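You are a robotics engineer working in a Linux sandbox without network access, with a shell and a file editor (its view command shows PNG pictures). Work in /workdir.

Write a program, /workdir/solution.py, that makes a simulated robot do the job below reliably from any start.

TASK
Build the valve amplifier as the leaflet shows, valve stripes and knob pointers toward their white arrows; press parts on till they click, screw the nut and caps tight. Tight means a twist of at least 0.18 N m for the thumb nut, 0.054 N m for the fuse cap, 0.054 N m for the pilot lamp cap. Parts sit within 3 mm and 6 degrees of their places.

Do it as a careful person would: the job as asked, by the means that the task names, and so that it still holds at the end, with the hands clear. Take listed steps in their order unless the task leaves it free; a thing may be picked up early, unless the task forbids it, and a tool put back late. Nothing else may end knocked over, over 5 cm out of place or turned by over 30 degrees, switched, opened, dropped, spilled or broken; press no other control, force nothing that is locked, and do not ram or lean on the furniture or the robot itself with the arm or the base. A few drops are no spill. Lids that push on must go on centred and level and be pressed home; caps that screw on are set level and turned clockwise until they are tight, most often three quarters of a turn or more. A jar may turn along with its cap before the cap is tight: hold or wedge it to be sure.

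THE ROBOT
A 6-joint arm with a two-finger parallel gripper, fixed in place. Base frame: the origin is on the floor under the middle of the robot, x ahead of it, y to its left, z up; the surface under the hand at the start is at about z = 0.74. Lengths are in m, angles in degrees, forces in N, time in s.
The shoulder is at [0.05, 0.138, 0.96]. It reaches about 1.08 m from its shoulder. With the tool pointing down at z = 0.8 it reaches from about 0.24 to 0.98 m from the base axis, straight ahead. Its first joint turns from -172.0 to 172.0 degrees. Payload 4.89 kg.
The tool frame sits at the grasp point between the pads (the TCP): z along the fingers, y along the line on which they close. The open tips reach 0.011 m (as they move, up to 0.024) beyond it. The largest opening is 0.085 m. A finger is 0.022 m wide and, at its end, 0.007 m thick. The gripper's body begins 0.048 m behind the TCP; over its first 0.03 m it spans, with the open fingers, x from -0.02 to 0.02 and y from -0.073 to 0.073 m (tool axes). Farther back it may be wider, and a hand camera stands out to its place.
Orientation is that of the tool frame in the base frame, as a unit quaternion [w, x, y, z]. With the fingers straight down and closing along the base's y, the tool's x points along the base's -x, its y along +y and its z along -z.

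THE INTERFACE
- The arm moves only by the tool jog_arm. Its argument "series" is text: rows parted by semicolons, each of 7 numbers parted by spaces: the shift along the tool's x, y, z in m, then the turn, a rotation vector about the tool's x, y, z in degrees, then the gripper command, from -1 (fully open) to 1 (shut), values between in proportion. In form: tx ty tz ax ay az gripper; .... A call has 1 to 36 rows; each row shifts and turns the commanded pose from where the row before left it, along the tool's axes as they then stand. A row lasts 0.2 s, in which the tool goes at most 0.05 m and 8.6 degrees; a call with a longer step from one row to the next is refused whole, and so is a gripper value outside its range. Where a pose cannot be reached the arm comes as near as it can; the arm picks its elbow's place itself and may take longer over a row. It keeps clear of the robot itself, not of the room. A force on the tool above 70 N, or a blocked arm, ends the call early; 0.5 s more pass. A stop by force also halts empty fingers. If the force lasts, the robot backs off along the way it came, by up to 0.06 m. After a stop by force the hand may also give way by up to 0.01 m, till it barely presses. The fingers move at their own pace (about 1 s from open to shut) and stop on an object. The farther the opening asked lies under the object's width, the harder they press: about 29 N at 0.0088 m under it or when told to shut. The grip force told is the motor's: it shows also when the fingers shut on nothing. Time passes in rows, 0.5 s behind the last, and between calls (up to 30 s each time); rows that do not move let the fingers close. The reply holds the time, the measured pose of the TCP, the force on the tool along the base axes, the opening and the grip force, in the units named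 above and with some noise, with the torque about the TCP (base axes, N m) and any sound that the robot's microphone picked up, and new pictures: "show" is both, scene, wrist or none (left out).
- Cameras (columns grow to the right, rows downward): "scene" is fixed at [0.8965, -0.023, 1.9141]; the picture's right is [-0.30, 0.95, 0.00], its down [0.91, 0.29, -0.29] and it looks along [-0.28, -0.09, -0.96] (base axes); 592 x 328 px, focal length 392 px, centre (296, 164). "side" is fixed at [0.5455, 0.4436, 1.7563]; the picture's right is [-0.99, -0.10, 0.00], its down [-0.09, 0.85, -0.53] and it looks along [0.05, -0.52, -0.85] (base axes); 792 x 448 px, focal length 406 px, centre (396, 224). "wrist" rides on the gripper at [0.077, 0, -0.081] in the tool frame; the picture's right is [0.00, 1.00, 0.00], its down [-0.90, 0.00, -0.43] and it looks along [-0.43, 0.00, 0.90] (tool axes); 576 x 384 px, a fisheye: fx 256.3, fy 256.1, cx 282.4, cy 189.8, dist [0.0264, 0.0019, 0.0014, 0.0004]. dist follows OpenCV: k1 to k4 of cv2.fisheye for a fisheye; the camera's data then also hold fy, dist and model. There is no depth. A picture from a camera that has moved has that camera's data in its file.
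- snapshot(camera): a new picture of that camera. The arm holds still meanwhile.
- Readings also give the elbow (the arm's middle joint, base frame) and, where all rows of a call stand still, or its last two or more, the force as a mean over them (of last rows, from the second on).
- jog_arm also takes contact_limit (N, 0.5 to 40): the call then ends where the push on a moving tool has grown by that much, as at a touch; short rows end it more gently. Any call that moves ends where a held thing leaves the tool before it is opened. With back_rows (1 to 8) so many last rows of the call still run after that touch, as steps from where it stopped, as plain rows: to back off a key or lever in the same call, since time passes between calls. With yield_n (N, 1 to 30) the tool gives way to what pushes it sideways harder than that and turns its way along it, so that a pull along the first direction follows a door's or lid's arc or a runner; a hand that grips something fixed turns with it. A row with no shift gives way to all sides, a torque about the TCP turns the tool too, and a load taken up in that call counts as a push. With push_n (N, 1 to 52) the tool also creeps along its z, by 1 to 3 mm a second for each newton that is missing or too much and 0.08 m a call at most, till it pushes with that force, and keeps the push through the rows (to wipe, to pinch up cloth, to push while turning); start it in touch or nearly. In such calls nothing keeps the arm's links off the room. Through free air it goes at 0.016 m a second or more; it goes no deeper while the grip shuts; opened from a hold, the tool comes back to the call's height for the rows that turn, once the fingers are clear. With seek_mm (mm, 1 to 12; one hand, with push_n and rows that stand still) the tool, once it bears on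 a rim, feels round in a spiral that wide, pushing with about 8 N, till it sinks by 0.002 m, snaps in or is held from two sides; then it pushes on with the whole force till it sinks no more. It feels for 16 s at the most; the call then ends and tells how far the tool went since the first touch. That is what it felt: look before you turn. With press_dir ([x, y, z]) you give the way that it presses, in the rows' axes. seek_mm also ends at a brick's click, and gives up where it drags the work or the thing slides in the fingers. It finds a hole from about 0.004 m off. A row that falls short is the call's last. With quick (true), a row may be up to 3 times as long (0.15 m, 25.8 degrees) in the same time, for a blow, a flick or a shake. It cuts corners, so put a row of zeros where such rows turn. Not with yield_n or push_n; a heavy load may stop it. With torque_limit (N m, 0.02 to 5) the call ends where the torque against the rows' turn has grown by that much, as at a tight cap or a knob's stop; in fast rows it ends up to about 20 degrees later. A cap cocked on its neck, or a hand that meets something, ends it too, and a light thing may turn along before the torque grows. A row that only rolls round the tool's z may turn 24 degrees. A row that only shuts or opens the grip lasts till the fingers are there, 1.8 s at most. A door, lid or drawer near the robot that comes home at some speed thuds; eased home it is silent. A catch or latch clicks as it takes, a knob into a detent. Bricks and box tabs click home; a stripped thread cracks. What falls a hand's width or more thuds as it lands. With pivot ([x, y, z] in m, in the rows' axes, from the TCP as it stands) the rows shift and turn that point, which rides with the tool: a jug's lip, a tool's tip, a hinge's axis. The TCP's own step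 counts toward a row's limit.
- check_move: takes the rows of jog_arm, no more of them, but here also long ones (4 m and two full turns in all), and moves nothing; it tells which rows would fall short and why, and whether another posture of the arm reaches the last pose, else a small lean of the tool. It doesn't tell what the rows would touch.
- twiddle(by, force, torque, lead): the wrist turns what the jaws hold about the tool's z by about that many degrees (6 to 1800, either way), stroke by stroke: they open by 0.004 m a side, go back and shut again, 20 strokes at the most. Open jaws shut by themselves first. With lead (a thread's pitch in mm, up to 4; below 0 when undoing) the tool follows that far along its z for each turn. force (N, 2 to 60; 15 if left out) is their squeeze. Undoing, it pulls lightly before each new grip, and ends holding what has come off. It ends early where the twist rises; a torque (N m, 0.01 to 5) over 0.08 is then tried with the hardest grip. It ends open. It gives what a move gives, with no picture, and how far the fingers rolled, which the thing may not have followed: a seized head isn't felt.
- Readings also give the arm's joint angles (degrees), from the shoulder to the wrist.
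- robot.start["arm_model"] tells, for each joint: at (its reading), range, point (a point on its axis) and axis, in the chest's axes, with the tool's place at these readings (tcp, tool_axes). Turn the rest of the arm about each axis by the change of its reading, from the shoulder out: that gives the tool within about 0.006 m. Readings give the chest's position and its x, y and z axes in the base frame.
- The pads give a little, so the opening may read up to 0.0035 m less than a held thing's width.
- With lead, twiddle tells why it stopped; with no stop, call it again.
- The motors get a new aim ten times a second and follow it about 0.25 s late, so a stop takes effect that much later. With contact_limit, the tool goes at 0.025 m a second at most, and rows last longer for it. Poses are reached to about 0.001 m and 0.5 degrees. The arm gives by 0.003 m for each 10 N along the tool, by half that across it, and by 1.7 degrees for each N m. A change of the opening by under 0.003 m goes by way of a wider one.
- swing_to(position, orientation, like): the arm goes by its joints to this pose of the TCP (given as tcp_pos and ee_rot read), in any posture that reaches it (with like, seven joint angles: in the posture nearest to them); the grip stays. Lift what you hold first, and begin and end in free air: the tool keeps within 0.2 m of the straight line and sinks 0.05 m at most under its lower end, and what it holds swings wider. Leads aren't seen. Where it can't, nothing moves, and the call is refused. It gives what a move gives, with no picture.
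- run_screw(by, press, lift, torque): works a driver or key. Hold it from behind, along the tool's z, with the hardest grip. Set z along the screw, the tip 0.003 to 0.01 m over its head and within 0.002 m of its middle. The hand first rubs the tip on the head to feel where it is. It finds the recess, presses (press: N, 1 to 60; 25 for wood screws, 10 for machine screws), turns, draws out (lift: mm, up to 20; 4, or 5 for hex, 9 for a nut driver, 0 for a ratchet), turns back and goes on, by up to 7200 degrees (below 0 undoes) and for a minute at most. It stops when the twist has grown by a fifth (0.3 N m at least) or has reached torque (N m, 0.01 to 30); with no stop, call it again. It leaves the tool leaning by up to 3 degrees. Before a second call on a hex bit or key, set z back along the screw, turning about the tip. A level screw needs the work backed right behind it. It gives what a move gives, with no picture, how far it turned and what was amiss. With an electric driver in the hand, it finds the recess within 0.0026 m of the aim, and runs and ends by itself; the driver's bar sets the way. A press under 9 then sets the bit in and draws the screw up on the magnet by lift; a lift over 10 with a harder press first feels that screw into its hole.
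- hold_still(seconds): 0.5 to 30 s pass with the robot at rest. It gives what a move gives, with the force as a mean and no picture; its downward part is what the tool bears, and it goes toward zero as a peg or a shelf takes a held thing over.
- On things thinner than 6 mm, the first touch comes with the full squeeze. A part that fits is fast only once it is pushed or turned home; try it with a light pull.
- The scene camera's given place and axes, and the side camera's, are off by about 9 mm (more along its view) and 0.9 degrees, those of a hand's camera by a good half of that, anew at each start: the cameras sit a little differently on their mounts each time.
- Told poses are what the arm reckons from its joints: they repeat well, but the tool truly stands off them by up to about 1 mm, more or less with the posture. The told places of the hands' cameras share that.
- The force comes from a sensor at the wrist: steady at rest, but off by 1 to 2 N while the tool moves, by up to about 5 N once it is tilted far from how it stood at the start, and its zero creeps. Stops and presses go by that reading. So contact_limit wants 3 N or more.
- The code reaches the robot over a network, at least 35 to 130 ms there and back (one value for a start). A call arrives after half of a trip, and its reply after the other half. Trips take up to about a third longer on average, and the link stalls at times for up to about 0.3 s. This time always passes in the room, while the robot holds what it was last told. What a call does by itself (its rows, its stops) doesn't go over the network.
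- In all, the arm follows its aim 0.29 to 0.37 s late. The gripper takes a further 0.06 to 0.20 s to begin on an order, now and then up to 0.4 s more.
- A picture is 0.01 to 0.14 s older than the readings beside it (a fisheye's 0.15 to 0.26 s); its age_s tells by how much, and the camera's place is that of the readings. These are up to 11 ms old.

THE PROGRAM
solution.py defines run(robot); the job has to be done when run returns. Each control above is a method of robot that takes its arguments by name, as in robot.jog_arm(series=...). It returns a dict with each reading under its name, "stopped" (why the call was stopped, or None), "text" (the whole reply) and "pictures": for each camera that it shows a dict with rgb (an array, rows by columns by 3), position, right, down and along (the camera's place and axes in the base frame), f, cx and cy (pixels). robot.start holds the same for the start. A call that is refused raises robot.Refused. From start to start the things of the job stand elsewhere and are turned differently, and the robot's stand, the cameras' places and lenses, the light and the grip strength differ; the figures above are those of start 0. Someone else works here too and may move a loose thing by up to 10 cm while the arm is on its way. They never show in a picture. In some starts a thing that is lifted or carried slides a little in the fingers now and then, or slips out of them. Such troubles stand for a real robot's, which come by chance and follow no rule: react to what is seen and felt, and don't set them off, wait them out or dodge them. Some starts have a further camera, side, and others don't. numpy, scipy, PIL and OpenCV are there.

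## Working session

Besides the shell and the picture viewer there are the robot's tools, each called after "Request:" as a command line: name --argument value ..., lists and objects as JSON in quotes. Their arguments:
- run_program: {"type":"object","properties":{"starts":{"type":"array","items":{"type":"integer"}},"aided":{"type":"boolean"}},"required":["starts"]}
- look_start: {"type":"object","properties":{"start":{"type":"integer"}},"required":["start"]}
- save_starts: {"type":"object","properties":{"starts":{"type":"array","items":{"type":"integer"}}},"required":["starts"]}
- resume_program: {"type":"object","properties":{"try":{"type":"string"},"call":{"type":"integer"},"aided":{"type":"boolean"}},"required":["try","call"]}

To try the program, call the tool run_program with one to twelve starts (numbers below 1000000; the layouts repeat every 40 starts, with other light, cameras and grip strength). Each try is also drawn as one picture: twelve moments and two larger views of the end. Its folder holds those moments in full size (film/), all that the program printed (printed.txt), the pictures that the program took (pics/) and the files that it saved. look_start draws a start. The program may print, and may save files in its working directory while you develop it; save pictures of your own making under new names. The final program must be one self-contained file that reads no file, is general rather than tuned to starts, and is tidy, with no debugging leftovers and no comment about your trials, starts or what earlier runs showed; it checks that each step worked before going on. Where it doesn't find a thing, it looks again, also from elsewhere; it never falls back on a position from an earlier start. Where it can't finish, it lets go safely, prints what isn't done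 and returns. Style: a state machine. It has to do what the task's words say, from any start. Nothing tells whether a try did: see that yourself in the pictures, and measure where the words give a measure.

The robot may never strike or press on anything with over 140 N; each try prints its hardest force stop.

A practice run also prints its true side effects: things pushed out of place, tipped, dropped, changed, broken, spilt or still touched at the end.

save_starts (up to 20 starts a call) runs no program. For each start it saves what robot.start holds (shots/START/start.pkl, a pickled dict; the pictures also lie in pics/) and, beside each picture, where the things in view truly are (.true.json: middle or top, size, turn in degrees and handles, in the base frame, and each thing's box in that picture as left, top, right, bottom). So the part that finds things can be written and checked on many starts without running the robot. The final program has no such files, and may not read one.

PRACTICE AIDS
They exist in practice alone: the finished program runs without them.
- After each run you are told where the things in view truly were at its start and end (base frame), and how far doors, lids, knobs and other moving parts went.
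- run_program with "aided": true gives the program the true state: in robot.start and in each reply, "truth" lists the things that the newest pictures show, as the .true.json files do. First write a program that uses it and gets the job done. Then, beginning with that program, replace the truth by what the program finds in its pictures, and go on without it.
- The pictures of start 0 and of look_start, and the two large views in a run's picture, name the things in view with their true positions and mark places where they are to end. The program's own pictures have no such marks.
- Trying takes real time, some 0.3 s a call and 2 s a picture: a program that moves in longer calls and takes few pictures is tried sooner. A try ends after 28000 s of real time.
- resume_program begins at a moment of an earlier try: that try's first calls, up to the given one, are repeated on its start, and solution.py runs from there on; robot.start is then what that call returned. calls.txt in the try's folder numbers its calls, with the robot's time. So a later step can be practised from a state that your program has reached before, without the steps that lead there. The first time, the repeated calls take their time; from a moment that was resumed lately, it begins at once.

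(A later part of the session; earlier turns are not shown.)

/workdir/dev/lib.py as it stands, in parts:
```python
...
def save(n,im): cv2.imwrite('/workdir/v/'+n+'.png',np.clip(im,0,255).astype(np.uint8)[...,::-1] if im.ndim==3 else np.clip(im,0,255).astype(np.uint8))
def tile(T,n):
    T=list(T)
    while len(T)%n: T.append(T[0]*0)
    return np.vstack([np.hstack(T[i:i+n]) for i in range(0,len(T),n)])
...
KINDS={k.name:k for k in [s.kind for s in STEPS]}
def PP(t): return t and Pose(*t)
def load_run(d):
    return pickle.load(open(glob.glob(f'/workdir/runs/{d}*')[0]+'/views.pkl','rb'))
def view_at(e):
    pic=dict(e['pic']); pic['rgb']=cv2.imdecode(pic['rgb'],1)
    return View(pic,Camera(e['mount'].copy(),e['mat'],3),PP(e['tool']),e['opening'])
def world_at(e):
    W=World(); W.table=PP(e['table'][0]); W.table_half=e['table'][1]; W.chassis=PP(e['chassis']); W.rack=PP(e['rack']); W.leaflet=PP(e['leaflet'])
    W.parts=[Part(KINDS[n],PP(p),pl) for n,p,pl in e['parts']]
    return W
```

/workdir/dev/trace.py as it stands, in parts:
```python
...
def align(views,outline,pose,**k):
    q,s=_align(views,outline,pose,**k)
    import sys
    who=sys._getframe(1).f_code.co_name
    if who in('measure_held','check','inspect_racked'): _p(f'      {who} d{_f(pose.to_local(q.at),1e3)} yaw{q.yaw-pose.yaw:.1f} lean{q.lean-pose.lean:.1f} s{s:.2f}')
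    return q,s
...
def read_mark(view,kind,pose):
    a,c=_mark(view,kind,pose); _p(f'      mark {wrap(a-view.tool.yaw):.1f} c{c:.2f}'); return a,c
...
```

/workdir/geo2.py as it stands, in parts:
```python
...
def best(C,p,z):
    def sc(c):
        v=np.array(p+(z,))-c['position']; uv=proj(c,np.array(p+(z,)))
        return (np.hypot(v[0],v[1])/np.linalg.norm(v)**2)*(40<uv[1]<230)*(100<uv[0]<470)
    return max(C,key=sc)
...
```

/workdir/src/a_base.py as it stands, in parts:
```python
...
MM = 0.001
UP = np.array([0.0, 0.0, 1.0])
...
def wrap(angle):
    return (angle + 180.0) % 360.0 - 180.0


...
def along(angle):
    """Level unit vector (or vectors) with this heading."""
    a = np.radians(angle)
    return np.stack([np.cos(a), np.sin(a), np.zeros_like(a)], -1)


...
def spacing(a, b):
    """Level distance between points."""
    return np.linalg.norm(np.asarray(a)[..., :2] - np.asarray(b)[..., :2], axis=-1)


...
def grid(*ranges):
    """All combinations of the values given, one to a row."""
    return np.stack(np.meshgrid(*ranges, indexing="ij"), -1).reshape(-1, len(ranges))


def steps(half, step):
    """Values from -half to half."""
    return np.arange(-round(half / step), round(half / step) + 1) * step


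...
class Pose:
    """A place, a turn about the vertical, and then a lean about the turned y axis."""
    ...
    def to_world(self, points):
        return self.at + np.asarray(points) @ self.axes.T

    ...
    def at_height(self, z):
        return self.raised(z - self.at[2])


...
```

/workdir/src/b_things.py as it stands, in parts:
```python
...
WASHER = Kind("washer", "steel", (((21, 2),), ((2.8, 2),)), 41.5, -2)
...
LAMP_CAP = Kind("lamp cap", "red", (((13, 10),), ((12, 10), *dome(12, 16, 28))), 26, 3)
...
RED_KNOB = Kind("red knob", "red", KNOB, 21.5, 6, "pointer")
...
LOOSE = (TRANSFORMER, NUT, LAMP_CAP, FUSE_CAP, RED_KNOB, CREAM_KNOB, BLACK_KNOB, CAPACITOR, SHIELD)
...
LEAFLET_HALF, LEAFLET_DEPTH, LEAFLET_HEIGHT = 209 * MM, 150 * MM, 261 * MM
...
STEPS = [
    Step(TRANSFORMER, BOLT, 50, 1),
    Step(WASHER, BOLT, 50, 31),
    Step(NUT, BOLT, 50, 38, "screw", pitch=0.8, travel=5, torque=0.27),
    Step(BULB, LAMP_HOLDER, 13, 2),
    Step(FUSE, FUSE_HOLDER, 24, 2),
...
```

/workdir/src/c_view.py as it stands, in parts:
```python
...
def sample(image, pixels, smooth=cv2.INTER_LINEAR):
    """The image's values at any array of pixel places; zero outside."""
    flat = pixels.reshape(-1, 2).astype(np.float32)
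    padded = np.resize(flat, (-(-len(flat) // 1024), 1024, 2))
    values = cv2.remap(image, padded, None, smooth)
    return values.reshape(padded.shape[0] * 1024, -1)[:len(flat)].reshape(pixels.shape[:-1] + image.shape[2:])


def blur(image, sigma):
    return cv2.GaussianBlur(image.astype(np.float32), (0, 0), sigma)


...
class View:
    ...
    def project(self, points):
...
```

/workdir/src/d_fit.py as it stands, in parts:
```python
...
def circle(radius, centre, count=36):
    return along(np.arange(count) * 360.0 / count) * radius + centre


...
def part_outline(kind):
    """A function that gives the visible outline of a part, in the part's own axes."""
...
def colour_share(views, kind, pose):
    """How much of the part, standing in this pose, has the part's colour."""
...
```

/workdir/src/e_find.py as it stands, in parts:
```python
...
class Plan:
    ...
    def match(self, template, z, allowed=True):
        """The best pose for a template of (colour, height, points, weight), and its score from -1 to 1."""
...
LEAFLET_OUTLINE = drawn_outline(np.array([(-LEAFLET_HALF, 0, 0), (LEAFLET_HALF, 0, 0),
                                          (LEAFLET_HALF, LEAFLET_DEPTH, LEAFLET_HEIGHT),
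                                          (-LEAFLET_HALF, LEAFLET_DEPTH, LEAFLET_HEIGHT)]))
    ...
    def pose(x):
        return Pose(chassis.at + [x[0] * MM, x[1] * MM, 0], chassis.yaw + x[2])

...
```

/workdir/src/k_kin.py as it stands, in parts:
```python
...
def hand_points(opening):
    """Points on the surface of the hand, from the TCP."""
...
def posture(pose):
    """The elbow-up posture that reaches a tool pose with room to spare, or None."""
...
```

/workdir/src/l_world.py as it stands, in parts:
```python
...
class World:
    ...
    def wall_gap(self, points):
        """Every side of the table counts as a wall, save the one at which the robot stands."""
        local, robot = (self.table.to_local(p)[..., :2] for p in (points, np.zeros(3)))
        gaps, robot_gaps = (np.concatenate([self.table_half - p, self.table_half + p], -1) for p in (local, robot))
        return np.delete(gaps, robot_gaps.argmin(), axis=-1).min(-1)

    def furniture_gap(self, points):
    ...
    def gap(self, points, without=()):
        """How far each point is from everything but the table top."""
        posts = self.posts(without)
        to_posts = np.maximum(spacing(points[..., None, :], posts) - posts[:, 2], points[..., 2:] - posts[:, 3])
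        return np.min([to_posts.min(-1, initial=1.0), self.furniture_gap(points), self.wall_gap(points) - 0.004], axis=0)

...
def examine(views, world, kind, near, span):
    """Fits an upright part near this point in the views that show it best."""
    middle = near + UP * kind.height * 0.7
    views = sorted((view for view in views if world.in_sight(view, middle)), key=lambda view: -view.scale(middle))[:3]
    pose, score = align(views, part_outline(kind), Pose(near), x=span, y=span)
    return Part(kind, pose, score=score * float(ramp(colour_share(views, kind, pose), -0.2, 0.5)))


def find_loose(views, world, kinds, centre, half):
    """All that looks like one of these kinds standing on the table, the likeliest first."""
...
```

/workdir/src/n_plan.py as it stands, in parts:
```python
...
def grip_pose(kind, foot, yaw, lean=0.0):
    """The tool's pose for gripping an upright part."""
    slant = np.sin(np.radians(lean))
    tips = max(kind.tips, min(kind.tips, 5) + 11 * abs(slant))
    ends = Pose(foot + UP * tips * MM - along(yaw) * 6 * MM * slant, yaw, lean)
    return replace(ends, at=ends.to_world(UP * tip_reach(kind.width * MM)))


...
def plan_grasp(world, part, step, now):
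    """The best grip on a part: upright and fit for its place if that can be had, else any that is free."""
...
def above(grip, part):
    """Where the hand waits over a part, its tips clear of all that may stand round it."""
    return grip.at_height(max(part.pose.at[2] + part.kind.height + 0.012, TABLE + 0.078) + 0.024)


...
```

```bash
cd /workdir; sort -k2 -n /tmp/mem.log | tail -2; cat > dev/tr.sh <<'E'
#!/bin/sh
# tr.sh run pattern before after
grep -n -m1 -B${3:-6} -A${4:-3} "$2" /workdir/runs/$1*/trace.txt | cut -d: -f2- | sed 's/^[0-9]*-//' | cut -c1-${5:-140}
E
chmod +x dev/tr.sh; for s in 0 1 5; do echo == $s; dev/tr.sh 017_start$s TROUBLE 8 0; done; echo == 2;  dev/tr.sh 017_start2 TROUBLE 6 8; echo == 3;  dev/tr.sh 017_start3 TROUBLE 5 8; echo == 4;  dev/tr.sh 017_start4 TROUBLE 8 32
```

```text
18:58:25 2364 1620
18:58:45 2434 1550
== 0
10 black knob release #230 t758 r578 at[0.636 -0.307 0.831] y-75 l-0 w21.8 h3.9 e[0.1 0.0 0.0] held[-0.0 0.7 -31.4]
10 black knob check #232 t761 r579 at[0.635 -0.307 0.867] y-75 l-0 w30.9
      relocate d[-0.4 0.1 0.0] yaw-0.08
      check d[0.0 0.0 -1.0] yaw0.0 lean0.0 s0.55
11 capacitor approach #233 t762 r580 at[0.635 -0.307 0.867] y-75 l-0 w30.9 part[0.837 -0.484 0.740] s0.61
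11 capacitor pick #235 t767 r584 at[0.833 -0.487 0.842] y-138 l12 w45.6 part[0.838 -0.485 0.740] s0.64
      down 49.1 e0[-1.0 -0.5 0.4] e1[-1.1 -1.0 0.6] F[-0.7 0.6 1.0]
11 capacitor set_down #239 t774 r587 at[0.834 -0.488 0.824] y-138 l12 w29.6 h-26.2 e[-1.2 -0.8 0.6] held[6.4 -0.0 -53.5]
   TROUBLE there is no free way
== 1
      relocate d[0.2 0.0 0.0] yaw-0.02
      check d[0.0 -0.8 0.0] yaw0.0 lean0.0 s0.62
1 washer approach #45 t114 r104 at[0.825 -0.065 0.857] y36 l-1 w66.8 part[0.664 0.358 0.772] s1.00
      inspect_racked d[-0.5 0.7 0.0] yaw-0.2 lean0.0 s0.61
      inspect_racked d[0.0 0.1 0.0] yaw0.0 lean0.0 s0.91
1 washer pick #47 t121 r108 at[0.662 0.356 0.839] y36 l-12 w57.6 part[0.665 0.358 0.772] s1.00
      down 47.7 e0[0.4 0.7 -3.0] e1[1.0 0.3 -3.0] F[0.4 0.0 -1.1]
1 washer set_down #51 t128 r112 at[0.663 0.356 0.822] y36 l-12 w41.6 h6.0 e[0.7 0.5 -2.8] held[-1.6 0.0 -19.6]
   TROUBLE there is no free patch on the table
== 5
4 fuse insert #96 t369 r280 at[0.730 -0.120 0.884] y47 l0 w5.9 h38.7 e[0.0 -0.2 0.7] held[0.1 0.0 -48.9]
 6} F[-0.2 -0.4 1.9] w5.9 h1.8 stopped in row 17: the force on the tool changed by as much as was asked; the commanded pose now lies on the 
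      down 30.3 e0[0.1 -0.1 0.3] e1[0.0 0.0 0.0] F[-0.2 -0.4 1.9]
4 fuse release #99 t376 r284 at[0.729 -0.120 0.847] y47 l0 w5.9 h1.8 e[0.0 0.0 0.0] held[0.1 0.0 -48.9]
4 fuse check #101 t379 r285 at[0.730 -0.120 0.881] y47 l0 w14.8
      relocate d[-0.1 -0.0 0.0] yaw0.00
      check d[0.0 0.1 -0.2] yaw0.0 lean0.0 s0.44
5 lamp cap approach #102 t380 r286 at[0.730 -0.120 0.881] y47 l0 w14.8 part[0.752 -0.637 0.740] s0.62
   TROUBLE there is no free way
== 2
      relocate None
      check d[0.0 0.1 1.3] yaw0.0 lean0.0 s0.65
6 fuse cap approach #138 t542 r409 at[0.635 0.065 0.867] y-96 l1 w34.8 part[0.562 -0.045 0.740] s0.74
      mark -128.9 c-0.01
6 fuse cap pick #140 t547 r413 at[0.561 -0.044 0.842] y-152 l0 w39.7 part[0.562 -0.045 0.740] s0.75
      down 71.8 e0[-1.0 0.5 -0.3] e1[-0.5 0.1 -0.2] F[-0.3 -0.1 0.1]
   TROUBLE the fingers did not close on it
6 fuse cap recover #143 t555 r415 at[0.562 -0.045 0.770] y-152 l0 w7.6
6 fuse cap approach #145 t560 r417 at[0.561 -0.044 0.950] y-152 l0 w15.7 part[0.562 -0.045 0.740] s0.75
6 fuse cap approach #147 t564 r420 at[0.562 -0.045 0.842] y-152 l0 w39.7 part[0.560 -0.108 0.740] s0.84
      mark 93.1 c0.01
6 fuse cap pick #149 t567 r422 at[0.560 -0.108 0.842] y-152 l0 w39.7 part[0.560 -0.108 0.740] s0.77
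      down 71.8 e0[-0.6 -0.3 0.1] e1[-0.2 -0.2 0.3] F[0.1 0.0 0.1]
6 fuse cap aim #153 t576 r426 at[0.560 -0.108 0.800] y-152 l0 w20.8 h-26.0 e[-0.5 -0.4 0.2] held[-0.5 -0.0 -30.4]
      relocate d[-0.0 -0.2 0.0] yaw0.02
== 3
5 lamp cap search #110 t404 r321 at[0.773 0.347 0.990] y66 l0 w84.8
5 lamp cap approach #112 t412 r325 at[0.373 -0.362 0.990] y-87 l0 w84.8 part[0.590 -0.484 0.740] s0.65
      mark -173.8 c0.00
5 lamp cap pick #114 t417 r328 at[0.589 -0.484 0.843] y-87 l0 w40.5 part[0.586 -0.483 0.740] s0.66
      down 75.2 e0[0.5 0.4 0.8] e1[0.4 0.2 0.4] F[-1.1 0.3 0.2]
   TROUBLE the fingers did not close on it
5 lamp cap recover #117 t425 r332 at[0.586 -0.483 0.767] y-87 l0 w12.4
5 lamp cap approach #119 t430 r333 at[0.586 -0.482 0.950] y-87 l-0 w20.4 part[0.586 -0.483 0.740] s0.66
5 lamp cap approach #121 t433 r336 at[0.586 -0.482 0.841] y-87 l0 w42.3 part[0.658 -0.479 0.740] s0.61
      mark 109.6 c-0.05
5 lamp cap pick #123 t437 r339 at[0.658 -0.478 0.841] y-87 l0 w42.3 part[0.659 -0.481 0.740] s0.63
      down 75.2 e0[-0.8 1.1 -0.6] e1[-0.7 1.1 -0.2] F[-1.4 0.1 0.4]
5 lamp cap aim #127 t446 r343 at[0.658 -0.480 0.796] y-87 l0 w25.7 h-26.8 e[-0.7 1.1 -0.5] held[1.2 0.0 -26.9]
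      relocate d[0.2 0.1 0.0] yaw-0.02
== 4
1 washer approach #43 t112 r101 at[0.694 -0.363 0.859] y72 l0 w67.0 part[0.688 -0.002 0.772] s1.00
      inspect_racked d[0.2 0.1 0.0] yaw0.1 lean0.0 s0.63
      inspect_racked d[0.4 0.2 0.0] yaw0.0 lean0.0 s0.73
1 washer approach #46 t123 r106 at[0.688 -0.002 0.844] y-155 l0 w58.1 part[0.688 -0.002 0.772] s1.00
      inspect_racked d[-0.2 -0.0 0.0] yaw0.0 lean0.0 s0.69
      inspect_racked d[-0.4 -0.1 0.0] yaw0.0 lean0.0 s0.93
1 washer pick #48 t128 r109 at[0.688 -0.002 0.844] y-85 l0 w58.1 part[0.688 -0.002 0.772] s1.00
      down 49.5 e0[0.0 -0.1 2.0] e1[0.6 -0.3 1.0] F[-0.4 0.1 -0.1]
   TROUBLE the fingers did not close on it
1 washer recover #51 t138 r117 at[0.689 -0.002 0.797] y-85 l0 w26.6
1 washer approach #53 t144 r120 at[0.687 -0.002 0.946] y-86 l0 w34.8 part[0.688 -0.002 0.772] s1.00
      inspect_racked d[0.5 -1.2 0.0] yaw0.3 lean0.0 s0.69
      inspect_racked d[-0.7 0.1 0.0] yaw0.0 lean0.0 s0.92
1 washer pick #55 t147 r122 at[0.687 -0.001 0.838] y-86 l0 w58.1 part[0.686 -0.002 0.772] s1.00
      down 49.5 e0[-1.1 1.0 -4.2] e1[-1.0 1.3 -4.7] F[0.1 0.2 -0.2]
1 washer aim #59 t155 r126 at[0.685 -0.001 0.818] y-86 l0 w41.4 h5.5 e[-1.3 1.3 -4.9] held[1.3 0.0 -16.1]
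      relocate d[-0.1 -0.2 0.0] yaw-0.03
      measure_held d[0.4 0.0 -0.0] yaw0.0 lean0.0 s0.48
      measure_held d[-1.8 -0.0 1.4] yaw0.0 lean-1.6 s0.63
1 washer insert #61 t162 r131 at[0.694 -0.360 0.871] y-71 l-0 w41.4 h60.7 e[0.1 0.6 -4.7] held[-0.0 -0.0 -14.7]
 6} F[-0.4 0.4 1.0] w41.4 h38.9 stopped in row 9: the force on the tool changed by as much as was asked; the commanded pose now lies on the 
      down 23.2 e0[-0.0 0.6 -3.8] e1[0.0 0.0 0.0] F[-0.4 0.4 1.0]
 8, 'seek_mm': 3} F[10.5 -3.2 4.9] w41.4 h38.6  {'the tool went since the first touch': [-0.0016, 0.0015, -0.0001]}
 6} F[0.7 0.4 0.4] w41.4 h38.5 stopped in row 3: the force on the tool changed by as much as was asked; the commanded pose now lies on the r
      down 11.6 e0[0.0 0.0 0.0] e1[0.0 0.0 0.0] F[0.7 0.4 0.4]
 6} F[0.3 0.3 0.1] w41.4 h38.5 stopped in row 4: the force on the tool changed by as much as was asked; the commanded pose now lies on the r
      down 11.5 e0[0.0 0.0 0.0] e1[0.0 0.0 0.0] F[0.3 0.3 0.1]
 8, 'seek_mm': 5} F[-1.4 -0.3 1.6] w41.4 h38.7 stopped in row 3: it sank and bears again, or is held from two sides; the commanded pose is n
 6} F[-0.6 -0.5 0.6] w41.4 h38.7 stopped in row 4: the force on the tool changed by as much as was asked; the commanded pose now lies on the
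      down 11.7 e0[0.0 0.0 0.0] e1[0.0 0.0 0.0] F[-0.6 -0.5 0.6]
   TROUBLE it does not go in
1 washer recover #69 t195 r166 at[0.694 -0.361 0.849] y-69 l0 w41.4 h38.7 e[0.0 0.0 0.0] held[-0.0 -0.0 -14.7]
1 washer aim #70 t198 r167 at[0.695 -0.361 0.879] y-69 l0 w41.4 h68.6 e[0.6 -0.1 -0.1] held[-0.0 -0.0 -14.7]
      relocate d[0.0 0.4 0.0] yaw0.07
      measure_held d[-0.1 0.4 -0.0] yaw0.0 lean0.0 s0.60
      measure_held d[-0.5 0.0 0.6] yaw0.0 lean0.7 s0.61
1 washer insert #72 t201 r170 at[0.695 -0.363 0.874] y-69 l1 w41.4 h63.7 e[0.5 -0.4 -0.3] held[-0.1 0.4 -14.7]
 6} F[0.1 0.8 0.8] w41.4 h50.8 stopped in row 5: the force on the tool changed by as much as was asked; the commanded pose now lies on the r
      down 26.7 e0[0.2 -0.2 -0.3] e1[0.0 0.0 0.0] F[0.1 0.8 0.8]
 8, 'seek_mm': 3} F[0.4 -0.1 0.8] w41.4 h38.6 stopped in row 3: it sank and bears again, or is held from two sides; the commanded pose is no
 6} F[0.5 0.0 0.7] w41.4 h38.6 stopped in row 4: the force on the tool changed by as much as was asked; the commanded pose now lies on the r
```

```bash
cd /workdir; cat > dev/t8.py <<'E'
exec(open('/workdir/dev/lib.py').read())
def why(W,tool,opening,without=()):
    j=posture(tool)
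    if j is None: return 'no posture'
    hand=tool.to_world(hand_points(round(opening,3))); g=W.gap(hand,without); i=g.argmin(); p=hand[i][None]
    l=W.gap(j.spheres[:,:3])-j.spheres[:,3]-0.008
    return f'roll{j.roll:.0f} el{j.elbow:.0f} hand {g[i]*1e3:.1f} at{np.round(hand_points(round(opening,3))[i]*1e3)} wall{W.wall_gap(p)[0]*1e3:.0f} furn{W.furniture_gap(p)[0]*1e3:.0f} links {l.min()*1e3:.0f} #{l.argmin()}'
if __name__=='__main__':
  R=load_run('017_start1'); e=R[-1]; W=world_at(e); part=[p for p in W.parts if p.kind is WASHER][0]
  for y in list(range(16,50,6))+list(range(-164,-130,6)): print(y,why(W,grip_pose(WASHER,part.pose.at,y),0.0495,[part]))
  R=load_run('017_start5'); e=R[-1]; W=world_at(e); now=PP(e['tool']); part=[p for p in W.parts if p.kind is LAMP_CAP][0]
  g=plan_grasp(W,part,STEPS[5],now); print(now,g); a=above(g.pose,part)
  for z in (0.85,0.9,1.0,1.1): print(z,why(W,a.at_height(z),0.042),'|',why(W,now.at_height(z),0.042))
  R=load_run('017_start0'); e=R[-1]; W=world_at(e); now=Pose(np.array([0.834,-0.488,0.824]),-138,12)
  W.parts=[p for p in W.parts if spacing(p.pose.at,now.at)>0.03]
  for z in (0.824,0.85,0.9,1.0,1.1): print(z,why(W,now.at_height(z),0.03))
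E
python3 dev/t8.py
```

```text
16 roll4 el87 hand -4.4 at[20. 57. 46.] wall236 furn76 links 18 #29
22 roll-2 el87 hand 0.6 at[20. 46. 46.] wall246 furn76 links 18 #29
28 roll-8 el87 hand 0.7 at[30. 42. 64.] wall245 furn94 links 18 #29
34 roll-14 el87 hand 0.7 at[30. 42. 64.] wall245 furn94 links 18 #29
40 roll-20 el87 hand 0.2 at[ 20. -57.  46.] wall327 furn76 links 18 #29
46 roll-26 el87 hand -2.2 at[ 20. -68.  46.] wall329 furn76 links 18 #29
-164 no posture
-158 no posture
-152 roll172 el87 hand 0.7 at[-30. -42.  64.] wall245 furn94 links 18 #29
-146 roll166 el87 hand 0.7 at[-30. -42.  64.] wall245 furn94 links 18 #29
-140 roll160 el87 hand 0.2 at[-20.  57.  46.] wall327 furn76 links 18 #29
-134 roll154 el87 hand -2.2 at[-20.  57.  46.] wall322 furn76 links 18 #29
Pose(at=array([ 0.7295, -0.1202,  0.8814]), yaw=46.924679764635435, lean=0.3472289977024154) Grasp(pose=Pose(at=array([ 0.75192924, -0.63288479,  0.76854874]), yaw=np.float64(88.92467976463543), lean=12.0), opening=0.042, direct=False)
0.85 roll-138 el20 hand 56.3 at[-98. -20.  74.] wall60 furn301 links 110 #16 | roll-68 el89 hand 10.5 at[  0. -21. -22.] wall389 furn32 links 85 #29
0.9 no posture | roll-68 el86 hand 34.5 at[ 11. -29. -22.] wall376 furn81 links 135 #29
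1.0 no posture | roll-68 el78 hand 131.5 at[ 11.  21. -22.] wall412 furn181 links 230 #29
1.1 no posture | roll-68 el66 hand 231.5 at[ 11.  21. -22.] wall412 furn281 links 325 #29
0.824 roll94 el24 hand 52.9 at[-98. -20.  74.] wall254 furn53 links 97 #30
0.85 roll94 el22 hand 60.7 at[-98.  -7.  74.] wall245 furn61 links 101 #30
0.9 no posture
1.0 no posture
1.1 no posture
```

```bash
cd /workdir; cat > dev/held.py <<'E'
import sys,re,glob
for d in sorted(glob.glob('/workdir/runs/'+sys.argv[1]+'*')):
    print('==',d[-10:]); cur=''; out={}
    for l in open(d+'/trace.txt'):
        if l[0].isdigit(): cur=' '.join(l.split(' #')[0].split()[:-1]); st=l.split(' #')[0].split()[-1]
        m=re.match(r'\s+(measure_held|check) d\[(\S+) (\S+) (\S+)\] yaw\S+ lean(\S+) s(\S+)',l)
        if m: out.setdefault(cur,[]).append(('C' if m[1]=='check' else '')+f"{float(m[2]):.0f},{float(m[4]):.0f},{float(m[5]):.0f}/{m[6][2:]}")
        m=re.match(r'\s+mark (\S+) c(\S+)',l)
        if m: out.setdefault(cur,[]).append(f'm{float(m[1]):.0f}')
        if 'seek_mm' in l: out.setdefault(cur,[]).append('SEEK')
        if 'relocate None' in l: out.setdefault(cur,[]).append('NOREL')
    for k,v in out.items(): print(k[:12],' '.join(v)[:150])
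E
python3 dev/held.py 017_start[23]
```

```text
== 017_start2
0 transforme 1,-0,0/52 2,-2,0/74 C0,-1,0/61
1 washer 0,-0,0/83 0,-0,-0/83 SEEK C-0,1,0/80
2 thumb nut 1,-0,0/67 0,-1,1/70 C-0,0,0/47
3 bulb C0,-0,0/74
4 fuse C0,0,0/45
5 lamp cap m76 m76 m-75 m-75 m-19 m-19 m-73 m-73 m90 -1,-0,0/54 0,-1,3/60 SEEK NOREL C0,1,0/65
6 fuse cap m-129 m93 -1,-0,0/61 -1,1,1/63 C0,-1,0/62
7 red knob m-28 m-28 -0,0,0/46 -0,-1,5/54 m-26 -0,0,0/46 0,-1,5/52 m-24 C0,0,0/59
8 cream knob m-176 m143 1,-0,0/60 0,-1,4/66 m138 -0,0,0/68 1,-1,-1/70 m139 C0,-0,0/70
9 cream knob m93 -0,-0,0/65 -0,-0,5/69 m90 SEEK 0,0,0/75 1,-1,-2/79 m91 C0,-0,0/72
10 black kno m-52 m-52 m26 m26 -1,-0,0/57 -0,-1,6/59 m30 -0,-0,0/48 0,-1,5/52 m30 C-0,-1,0/54
11 capacitor -1,0,0/74 -0,-0,1/75 SEEK C0,0,0/62
12 capacitor 0,0,0/76 0,-0,0/76 C-0,0,0/67
13 rectifier m-150 1,0,0/53 -0,0,0/55 m-173 -0,-0,0/52 -0,-0,0/52 m-173 C0,1,0/50
14 power val m166 1,0,0/52 -1,2,-1/56 m-179 -0,0,0/45 -0,2,-1/46 m-180 C0,0,0/50
15 power val m-148 1,0,0/52 -0,2,-1/54 m-176 0,-0,0/45 -0,3,-2/47 m-177 C0,1,0/48
16 small val m-165 1,-0,0/54 0,0,-1/55 m167 -0,0,0/46 13,0,-4/43 m166 C0,-0,0/53
17 small val m149 0,-0,0/54 -0,1,-1/56 m170 -0,-0,0/48 0,0,-0/48 m171 C0,-0,0/51
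18 shield 0,0,0/74 -0,0,0/74 C0,-1,0/92
19 shield 1,-0,0/65 0,-0,0/65 C-0,-0,0/64
== 017_start3
0 transforme 2,-0,0/55 1,-1,1/67 C0,-0,0/63
1 washer 1,0,0/64 -1,1,0/66 C0,-0,0/80
2 thumb nut 1,-0,0/66 0,-1,2/70 C-0,0,0/50
3 bulb C0,0,0/74
4 fuse C0,-0,0/38
5 lamp cap m56 m56 m13 m13 m-174 m110 -2,-0,0/52 1,-2,1/54 SEEK NOREL C-0,0,0/66
6 fuse cap m151 m-164 -1,-0,0/65 -0,0,0/66 SEEK C-0,-0,0/61
7 red knob m141 m141 -0,0,0/63 2,-2,-2/67 m140 SEEK -0,0,0/58 3,-2,-3/66 m142 C-0,-1,0/66
8 cream knob m147 -0,0,0/66 -0,-1,5/70 m146 0,-0,0/70 1,-0,-1/73 m146 C-0,-0,0/71
9 cream knob m174 m174 -1,-0,0/67 1,-1,-1/67 m150 SEEK 0,-0,0/65 0,0,-2/68 m150 C-0,-0,0/68
10 black kno m-105 m-105 m152 m152 -0,-0,0/58 0,-0,-1/58 m152 0,0,0/56 0,-0,-0/57 m152 C-0,-1,0/53
11 capacitor -0,-0,0/75 0,-1,1/77 C-0,0,0/63
12 capacitor -1,0,0/73 0,-1,0/76 SEEK C-0,0,0/69
13 rectifier m-151 1,-0,0/44 1,-1,-1/47 m-165 0,-0,0/46 0,0,0/46 m-165 C0,1,0/46
14 power val m163 1,0,0/51 -0,1,-0/53 m178 0,0,0/38 -0,2,-1/41 m177 C-0,1,0/47
15 power val m-147 1,0,0/48 -0,2,-1/51 m-175 SEEK -0,-0,0/37 -2,-4,10/39 m-175 C0,1,0/44
16 small val m-160 1,-0,0/51 -0,0,-0/52 m-167 -0,0,0/50 -0,0,-0/51 m-168 C0,0,0/52
17 small val m166 1,0,0/55 0,1,-1/57 m166 -0,-0,0/48 12,1,-4/45 m165 C-0,0,0/48
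18 shield 0,0,0/77 -0,-0,0/78 C0,-0,0/75
19 shield -0,-0,0/75 -0,0,0/74 NOREL C-0,-0,0/92
```

```bash
cd /workdir; cat > dev/t9.py <<'E'
exec(open('/workdir/dev/lib.py').read())
T=[]
for d in ('017_start0','017_start2','017_start3'):
    for e in load_run(d):
        if e['part'] and 'knob' in e['part'][0] and e['state'] in('insert','check') and len(T)<18 and (e['step'] in(7,8,10)):
            v=view_at(e); p=v.tool.to_world(PP(e['held']).at) if e['held'] else e['part'][1][0]
            c=v.project(p+UP*0.012).astype(int); T.append(cv2.resize(v.rgb[c[1]-45:c[1]+45,c[0]-45:c[0]+45],None,fx=2.5,fy=2.5,interpolation=cv2.INTER_CUBIC))
print([t for t in e['truth'] if 'knob' in t['name']][:1])
save('k',tile(T,6))
E
python3 dev/t9.py
```

```text
[{'name': 'red knob', 'centre': [0.597, -0.108, 0.81], 'size': [0.027, 0.027, 0.02], 'yaw': -87.0, 'tilt': 0, 'foot_top_z': [0.8, 0.82]}]
```

View /workdir/v/k.png

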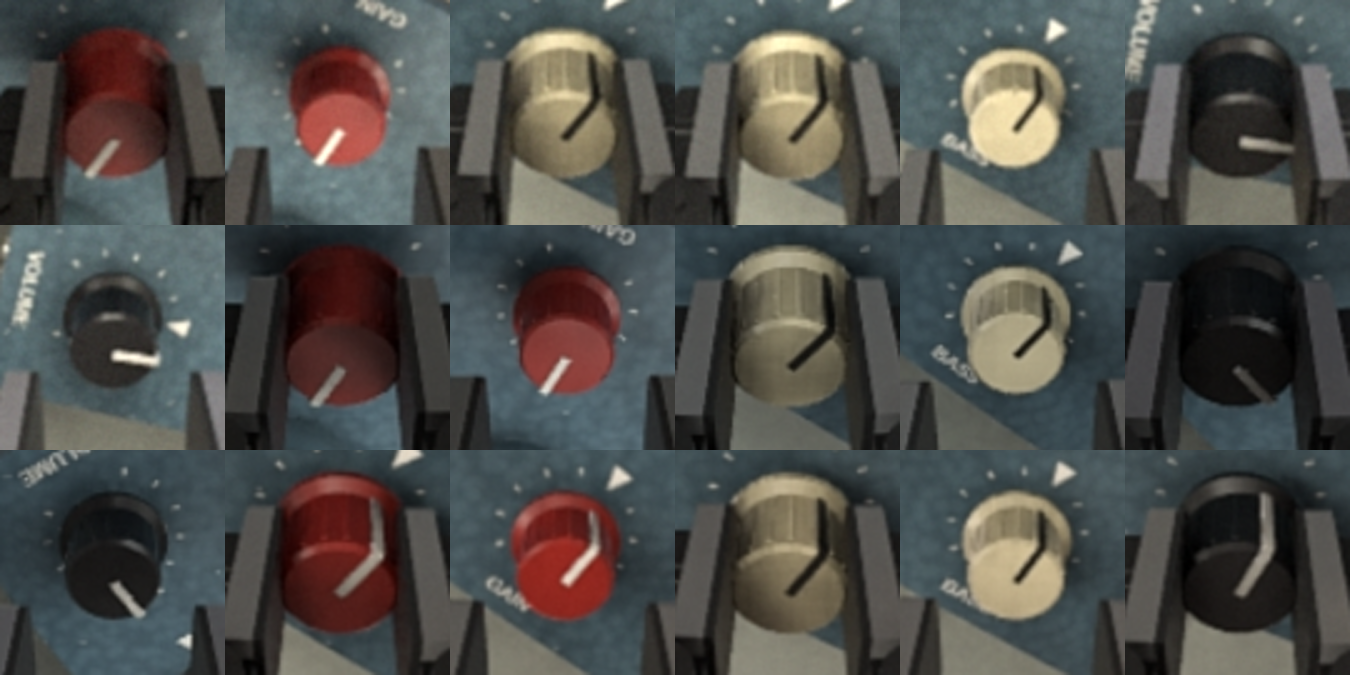

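```bash
cd /workdir; cat > dev/t10.py <<'E'
exec(open('/workdir/dev/lib.py').read())
def pointer2(view,kind,pose,r0=1.5,r1=9.5,inner=0.5,outer=1.7,top=20):
    light=np.log(blur(view.rgb[...,1],0.5)+8)*(-1 if kind.colour=='cream' else 1)
    a0,_=read_mark(view,kind,pose); a0-=pose.yaw
    g=grid(steps(16.,0.25),steps(1.6,0.08)); a=a0+g[:,0]
    mid=along(a0)*5.5+along(a0+90.)*g[:,1:]+UP*top
    line=mid[:,None]+along(a)[:,None]*(np.linspace(r0,r1,14)[:,None]-5.5)
    V=[sample(light,view.project(pose.to_world((line+along(a+90.)[:,None]*o)*MM)),cv2.INTER_CUBIC) for o in(-inner,inner,-outer,outer)]
    s=(V[0]+V[1]-V[2]-V[3]).mean(1); w=np.clip(s-0.9*s.max(),0,None)
    return pose.yaw+np.average(a,weights=w)
rows=[]
for d in ('017_start0','017_start2','017_start3'):
    for e in load_run(d):
        if e['part'] and 'knob' in e['part'][0] and e['state'] in('approach','aim','insert','check'):
            v=view_at(e); k=KINDS[e['part'][0]]; h=PP(e['held'])
            pose=Pose(v.tool.to_world(h.at),v.tool.yaw,v.tool.lean+h.lean) if h else Pose(e['part'][1][0],v.tool.yaw)
            t=[t for t in e['truth'] if 'knob' in t['name'] and spacing(t['centre'],pose.at)<0.01]
            if not t: continue
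            pose,s=align([v],part_outline(k),pose,x=0.003,y=0.003,pull=0.03)
            ty=t[0]['yaw']+90
            r=[wrap(read_mark(v,k,pose)[0]-ty)]+[wrap(pointer2(v,k,pose,**o)-ty) for o in({},dict(r0=2,r1=9),dict(inner=0.6,outer=1.4),dict(r0=1,r1=10))]
            rows.append((e['state'],wrap(ty-v.tool.yaw),*r))
for st in ('approach','aim','insert','check'):
    A=np.array([r[1:] for r in rows if r[0]==st]); print(st,len(A),'mean',A[:,1:].mean(0).round(1),'sd',A[:,1:].std(0).round(1),'max',abs(A[:,1:]).max(0).round(1))
A=np.array([r[1:] for r in rows if r[0] in('aim','insert')]); print(A[np.argsort(A[:,0])][:,[0,1,2]].round().astype(int).T)
E
python3 dev/t10.py
```

```text
approach 20 mean [-0.2 -0.   0.  -0.1 -0. ] sd [2.4 0.7 0.8 0.8 0.7] max [5.6 1.9 2.1 2.3 1.6]
aim 11 mean [-1.7  0.1  0.1  0.1  0.2] sd [2.2 0.7 0.8 0.8 0.6] max [5.7 1.7 2.  1.9 1.6]
insert 12 mean [-0.9 -0.  -0.1 -0.  -0. ] sd [2.4 0.8 0.8 0.9 0.7] max [5.7 2.2 2.3 2.7 2.2]
check 11 mean [-1.1 -0.1 -0.1  0.   0.1] sd [0.9 0.6 0.5 0.8 0.6] max [3.5 1.8 1.4 2.5 1.8]
[[-30 -30 -29 -29  80  80  93  94 141 141 142 144 147 147 147 147 148 152
  152 154 154 157 157]
 [  0   3   3   4  -6  -6  -4  -3  -2  -3  -2  -2  -2  -1  -1   0  -1  -2
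   -2  -1  -2   0  -3]
 [  0   0   0   0  -2  -2   0   1   0   0   1   0   0   0   0   0   0   0
    0   1   1   1   1]]
```

```bash
cd /workdir; for s in 0 2 3 5; do echo == $s; awk '/^[0-9]/{n=$1" "$2; st=$0} /snap/{printf "%s:snap ", n} /twiddle/{match($0,/h[0-9.]+ /); h=substr($0,RSTART,RLENGTH); match($0,/rolled.: [0-9]+/); printf "[%s %s%s] ", n,h,substr($0,RSTART+9,RLENGTH-9)}' runs/017_start$s/trace.txt; echo; done; grep -h -B3 -A3 seek_mm runs/017_start[23]/trace.txt | grep -A1 -B1 "seek_mm" | grep -v "^--" | sed 's/jog_arm {[^}]*}//; s/stopped in row//; s/the force on the tool changed.*//; s/; the commanded[^{]*//;s/the tool went since the first touch//' | cut -c1-130 | head -40
```

```text
== 0
[2 thumb h36.2 1040] [2 thumb h35.4 910] [2 thumb h35.8 229] 3 bulb:snap [5 lamp h7.9 702] [6 fuse h16.1 677] 7 red:snap 8 cream:snap 9 cream:snap 10 black:snap 
== 2
[2 thumb h36.8 1050] [2 thumb h35.1 900] [2 thumb h35.7 225] 3 bulb:snap [5 lamp h7.4 697] [6 fuse h16.9 663] 7 red:snap 8 cream:snap 9 cream:snap 9 cream:snap 10 black:snap 11 capacitor:snap 12 capacitor:snap 13 rectifier:snap 14 power:snap 15 power:snap 16 small:snap 17 small:snap 18 shield:snap 19 shield:snap 
== 3
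[2 thumb h34.7 1070] [2 thumb h32.9 900] [2 thumb h32.0 203] 3 bulb:snap [5 lamp h7.5 724] [6 fuse h16.6 682] 7 red:snap 8 cream:snap 9 cream:snap 10 black:snap 11 capacitor:snap 12 capacitor:snap 13 rectifier:snap 14 power:snap 15 power:snap 15 power:snap 16 small:snap 17 small:snap 18 shield:snap 19 shield:snap 
== 5
[2 thumb h35.9 1070] [2 thumb h34.9 900] [2 thumb h34.3 203] 3 bulb:snap 
      down 27.1 e0[-1.9 0.3 0.1] e1[0.0 0.0 0.0] F[-0.1 0.0 1.3]
      #58  F[-0.1 -0.9 1.0] w41.6 h33.8  3: it sank and bears again, or is held from two sides{'': [0.0012, 0.0004, -0.0159]}
      #59  F[0.4 -0.8 0.7] w41.6 h33.8  4: 
      down 28.2 e0[0.4 -0.5 0.2] e1[0.0 0.0 0.0] F[0.7 0.7 -0.2]
      #133  F[1.1 0.2 0.9] w25.7 h9.6  3: it sank and bears again, or is held from two sides{'': [-0.0001, 0.0, -0.0002]}
      #134  F[0.5 -0.1 0.7] w25.7 h9.6  3: 
      down 9.3 e0[-0.0 -0.7 -0.7] e1[0.0 0.0 0.0] F[-0.1 1.1 -0.3]
      #212  F[-0.4 0.1 1.5] w21.9 h4.0  3: it sank and bears again, or is held from two sides{'': [0.0, 0.0004, -0.0008], 'heard':
      #213  F[-0.6 0.2 2.7] w21.9 h4.9  4: 
      down 18.8 e0[-1.8 0.6 -1.2] e1[0.0 0.0 0.0] F[0.6 -0.6 -0.9]
      #263  F[0.3 -0.3 1.5] w29.7 h0.1  3: it sank and bears again, or is held from two sides{'': [0.0005, -0.0004, -0.0008], 'hea
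      #264  F[0.5 0.0 1.0] w29.7 h-0.0  4: 
      down 28.9 e0[-1.0 0.6 0.9] e1[0.0 0.0 0.0] F[-1.2 -0.2 0.2]
      #133  F[-0.9 -0.7 1.0] w25.7 h9.6  3: it sank and bears again, or is held from two sides{'': [0.0011, 0.0008, -0.003]}
      #134  F[-1.1 -0.1 0.1] w25.7 h9.6  3: 
      down 22.9 e0[-1.3 0.9 -0.1] e1[0.0 0.0 0.0] F[-0.8 -0.1 0.6]
      #161  F[-2.7 0.3 0.8] w21.3 h19.3  3: it sank and bears again, or is held from two sides{'': [0.0011, -0.0007, -0.0025]}
      #162  F[-1.3 -0.2 0.0] w21.3 h19.3  4: 
      down 10.1 e0[0.2 -0.2 0.1] e1[0.0 0.0 0.0] F[-1.3 0.8 0.8]
      #178  F[-0.8 0.6 1.0] w21.6 h4.0  3: it sank and bears again, or is held from two sides{'': [-0.0003, 0.0003, -0.0008], 'hea
      #179  F[-1.2 0.2 -0.5] w21.6 h4.0  3: 
      down 9.8 e0[-0.8 -0.1 -0.2] e1[0.0 0.0 0.0] F[-0.5 0.9 -0.5]
      #227  F[-1.1 0.1 1.1] w21.6 h3.8  3: it sank and bears again, or is held from two sides{'': [0.0, 0.0004, -0.0008], 'heard':
      #228  F[-1.6 0.4 -0.3] w21.6 h3.8  4: 
      down 19.4 e0[0.2 -0.4 -0.6] e1[0.0 0.0 0.0] F[-1.4 1.1 0.6]
      #283  F[-1.4 0.8 1.4] w29.6 h0.3  3: it sank and bears again, or is held from two sides{'': [-0.0006, 0.0003, -0.0098], 'hea
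      #284  F[-1.0 0.4 0.6] w29.6 h0.3  4: 
      down 12.9 e0[-2.2 -0.0 0.3] e1[0.0 0.0 0.0] F[0.3 1.1 0.5]
      #337  F[-0.1 0.2 0.6] w29.9 h-10.5  3: it sank and bears again, or is held from two sides{'': [0.0017, 0.0002, -0.0126], 'he
      #338  F[-1.8 1.0 3.2] w29.9 h-9.8  4: 
```

```bash
cd /workdir; cat > dev/t11.py <<'E'
exec(open('/workdir/dev/lib.py').read())
T=[]
for s in (0,2,3,4,5,1):
    R=load_run(f'017_start{s}'); W=world_at(R[-1]); best=None
    u,v=np.meshgrid(np.linspace(-1,1,480),np.linspace(1,0,345))
    P=W.leaflet.to_world(np.stack([u*LEAFLET_HALF,v*LEAFLET_DEPTH,v*LEAFLET_HEIGHT],-1))
    acc=0;wt=0
    for e in R:
        e['mount']=R[-1]['mount']; e['mat']=R[-1]['mat']; V=view_at(e); px=V.project(P)
        res=np.sqrt(abs(np.cross(np.gradient(px,axis=0),np.gradient(px,axis=1))))*sample(V.clear,px)
        q=np.percentile(res,30)
        if best is None or q>best[0]: best=(q,sample(V.rgb,px,cv2.INTER_CUBIC))
    T.append(best[1])
save('k',tile(T,3))
E
python3 dev/t11.py 2>&1 | grep -v -i -e deprec -e np.cross; grep -E "^5 lamp|^3 .*stock|stock" runs/017_start[23]/trace.txt | cut -c16-330 | grep -v -e aim -e insert -e screw -e release -e check | sed 's/np.float64//g'
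```

```text
/trace.txt:0 transformer take_stock #29 t66 r59 at[0.690 -0.035 0.885] y118 l0 w85.3
/trace.txt:   stock [0.6 -2.9 5.8 -12.2 10.9 5.3] [('transformer', 0.76), ('fuse cap', 0.74), ('capacitor', 0.66), ('capacitor', 0.63), ('cream knob', 0.6), ('shield', 0.59), ('cream knob', 0.58), ('red knob', 0.57), ('lamp cap', 0.56), ('thumb nut', 0.5), ('black knob', 0.47), ('shield', 0.43)]
/trace.txt:5 lamp cap approach #107 t413 r313 at[0.689 0.072 0.881] y23 l-0 w14.9 part[0.592 -0.252 0.740] s0.56
/trace.txt:5 lamp cap approach #109 t418 r316 at[0.592 -0.251 0.842] y23 l0 w42.1 part[0.725 -0.419 0.740] s0.54
/trace.txt:5 lamp cap search #111 t422 r319 at[0.725 -0.418 0.842] y23 l0 w40.0
/trace.txt:5 lamp cap approach #113 t427 r322 at[0.433 -0.270 0.990] y-32 l0 w85.3 part[0.731 -0.424 0.740] s0.55
/trace.txt:5 lamp cap search #115 t433 r325 at[0.732 -0.424 0.842] y-32 l0 w40.5
/trace.txt:5 lamp cap approach #117 t438 r328 at[0.490 -0.177 0.990] y23 l0 w85.3 part[0.729 -0.422 0.740] s0.50
/trace.txt:5 lamp cap search #119 t443 r332 at[0.730 -0.422 0.842] y23 l0 w40.0
/trace.txt:5 lamp cap approach #121 t450 r335 at[0.520 0.007 0.990] y-42 l0 w85.3 part[0.591 -0.258 0.740] s0.78
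/trace.txt:5 lamp cap pick #123 t455 r339 at[0.592 -0.259 0.842] y-77 l0 w40.0 part[0.591 -0.255 0.740] s0.59
/trace.txt:0 transformer take_stock #29 t64 r58 at[0.651 -0.138 0.885] y107 l0 w85.2
/trace.txt:   stock [0.2 -1.7 5.4 -7.2 6.4 -13.5] [('shield', 0.79), ('transformer', 0.78), ('fuse cap', 0.69), ('capacitor', 0.68), ('thumb nut', 0.63), ('capacitor', 0.62), ('lamp cap', 0.61), ('cream knob', 0.6), ('red knob', 0.55), ('cream knob', 0.55), ('black knob', 0.53), ('shield', 0.48)]
/trace.txt:5 lamp cap approach #102 t383 r307 at[0.653 -0.034 0.883] y48 l-0 w14.8 part[0.589 -0.484 0.740] s0.61
/trace.txt:5 lamp cap approach #104 t389 r311 at[0.589 -0.484 0.843] y48 l0 w42.0 part[0.584 -0.595 0.740] s0.55
/trace.txt:5 lamp cap search #106 t392 r313 at[0.584 -0.595 0.842] y48 l0 w39.9
/trace.txt:5 lamp cap search #108 t401 r318 at[0.754 0.409 0.989] y28 l0 w84.8
/trace.txt:5 lamp cap search #110 t404 r321 at[0.773 0.347 0.990] y66 l0 w84.8
/trace.txt:5 lamp cap approach #112 t412 r325 at[0.373 -0.362 0.990] y-87 l0 w84.8 part[0.590 -0.484 0.740] s0.65
/trace.txt:5 lamp cap pick #114 t417 r328 at[0.589 -0.484 0.843] y-87 l0 w40.5 part[0.586 -0.483 0.740] s0.66
/trace.txt:5 lamp cap recover #117 t425 r332 at[0.586 -0.483 0.767] y-87 l0 w12.4
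/trace.txt:5 lamp cap approach #119 t430 r333 at[0.586 -0.482 0.950] y-87 l-0 w20.4 part[0.586 -0.483 0.740] s0.66
/trace.txt:5 lamp cap approach #121 t433 r336 at[0.586 -0.482 0.841] y-87 l0 w42.3 part[0.658 -0.479 0.740] s0.61
/trace.txt:5 lamp cap pick #123 t437 r339 at[0.658 -0.478 0.841] y-87 l0 w42.3 part[0.659 -0.481 0.740] s0.63
```

View /workdir/v/k.png

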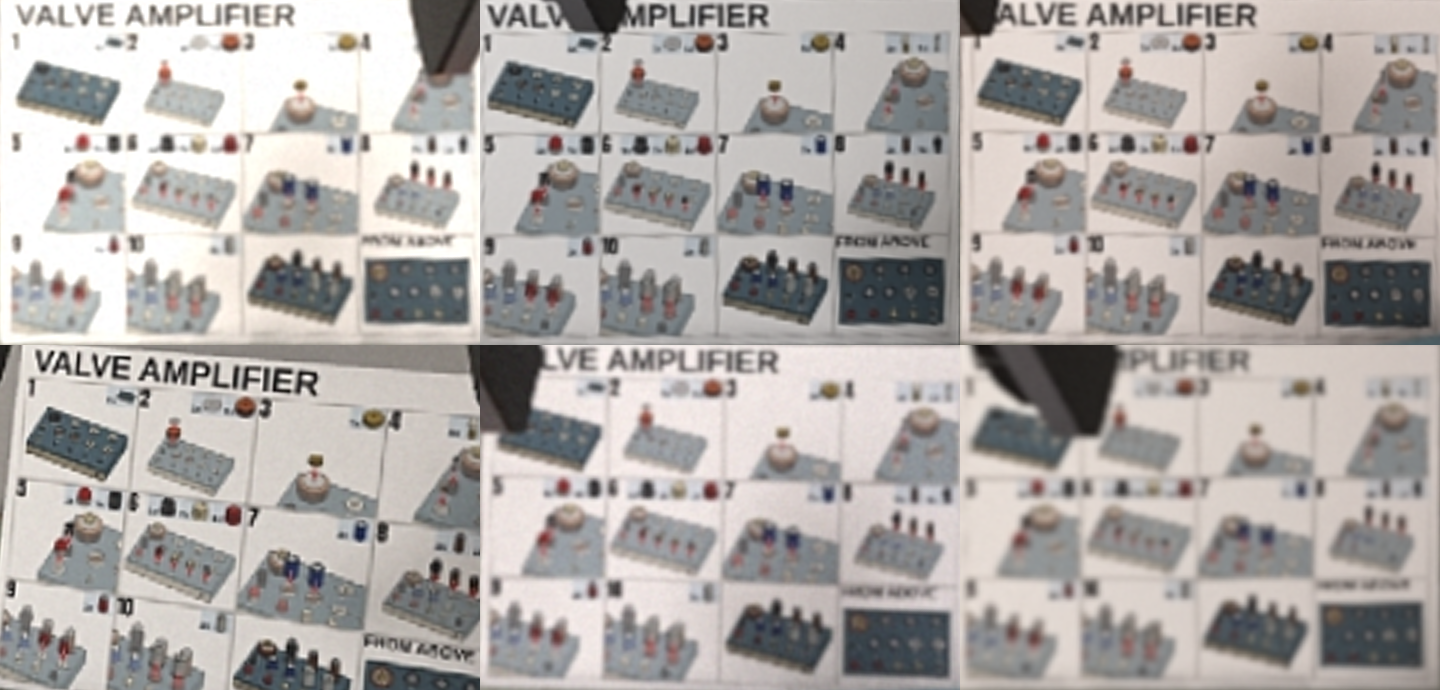

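```bash
cd /workdir; cat >> dev/lib.py <<'E'
def overlay(v,kind,pose,half=45,z=2.5,col=(0,255,0),im=None,c=None):
    c=v.project(pose.at+UP*kind.height/2).astype(int) if c is None else c
    if im is None: im=cv2.resize(cv2.getRectSubPix(v.rgb,(2*half,2*half),(c[0]-0.5,c[1]-0.5)),None,fx=z,fy=z,interpolation=cv2.INTER_CUBIC)
    pts,_=part_outline(kind)(v,pose)
    for p in ((v.project(pose.to_world(pts))-c+half+0.5)*z-0.5)[::2]: cv2.circle(im,tuple(np.round(p).astype(int)),0,col,-1)
    return im
E
cat > dev/t12.py <<'E'
exec(open('/workdir/dev/lib.py').read())
T=[]
for d in ('017_start2','017_start3','017_start0'):
    for e in load_run(d):
        if e['step']==5 and e['state']=='approach':
            v=view_at(e); W=world_at(e); p=e['part'][1][0]
            a=examine([v],W,LAMP_CAP,p,0.006); b=examine([v],W,RED_KNOB,p,0.006)
            f=[(q.kind.name,round(q.score,2)) for q in find_loose([v],W,LOOSE,p[:2],(0.03,0.03))]
            print(d[-1],'cap %.2f share %.2f knob %.2f mark %.2f'%(a.score,colour_share([v],LAMP_CAP,a.pose),b.score,read_mark(v,RED_KNOB,b.pose)[1]),f)
            T.append(overlay(v,LAMP_CAP,a.pose,35,3))
save('k',tile(T,6))
R=load_run('017_start4'); W=world_at(R[-1]); T=[]
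for e in R[:6]:
    e['mount']=R[-1]['mount']; e['mat']=R[-1]['mat']; v=view_at(e); im=v.rgb.copy()
    pts,_=LEAFLET_OUTLINE(v,W.leaflet)
    for p in v.project(W.leaflet.to_world(pts)): cv2.circle(im,tuple(np.round(p).astype(int)),1,(255,0,0),-1)
    T.append(cv2.resize(im,None,fx=0.7,fy=0.7,interpolation=cv2.INTER_AREA))
save('l',tile(T,3))
E
python3 dev/t12.py
```

```text
2 cap 0.50 share 0.94 knob 0.46 mark 0.36 [('lamp cap', 0.5)]
2 cap 0.14 share 0.80 knob 0.10 mark 0.02 [('red knob', 0.61), ('shield', 0.09)]
2 cap 0.61 share 0.99 knob 0.63 mark 1.17 [('red knob', 0.63), ('shield', 0.03)]
2 cap 0.44 share 0.87 knob 0.26 mark -0.01 [('red knob', 0.6)]
2 cap 0.59 share 0.85 knob 0.50 mark -0.08 [('lamp cap', 0.59)]
3 cap 0.54 share 0.89 knob 0.45 mark 0.43 [('lamp cap', 0.54)]
3 cap 0.52 share 0.92 knob 0.55 mark 0.43 [('red knob', 0.55), ('fuse cap', 0.31)]
3 cap 0.66 share 0.87 knob 0.49 mark 0.00 [('lamp cap', 0.66)]
3 cap 0.02 share 0.00 knob 0.02 mark 0.01 [('shield', 0.39)]
3 cap 0.63 share 0.87 knob 0.51 mark -0.05 [('lamp cap', 0.63)]
0 cap 0.56 share 0.85 knob 0.49 mark -0.38 [('lamp cap', 0.56)]
```

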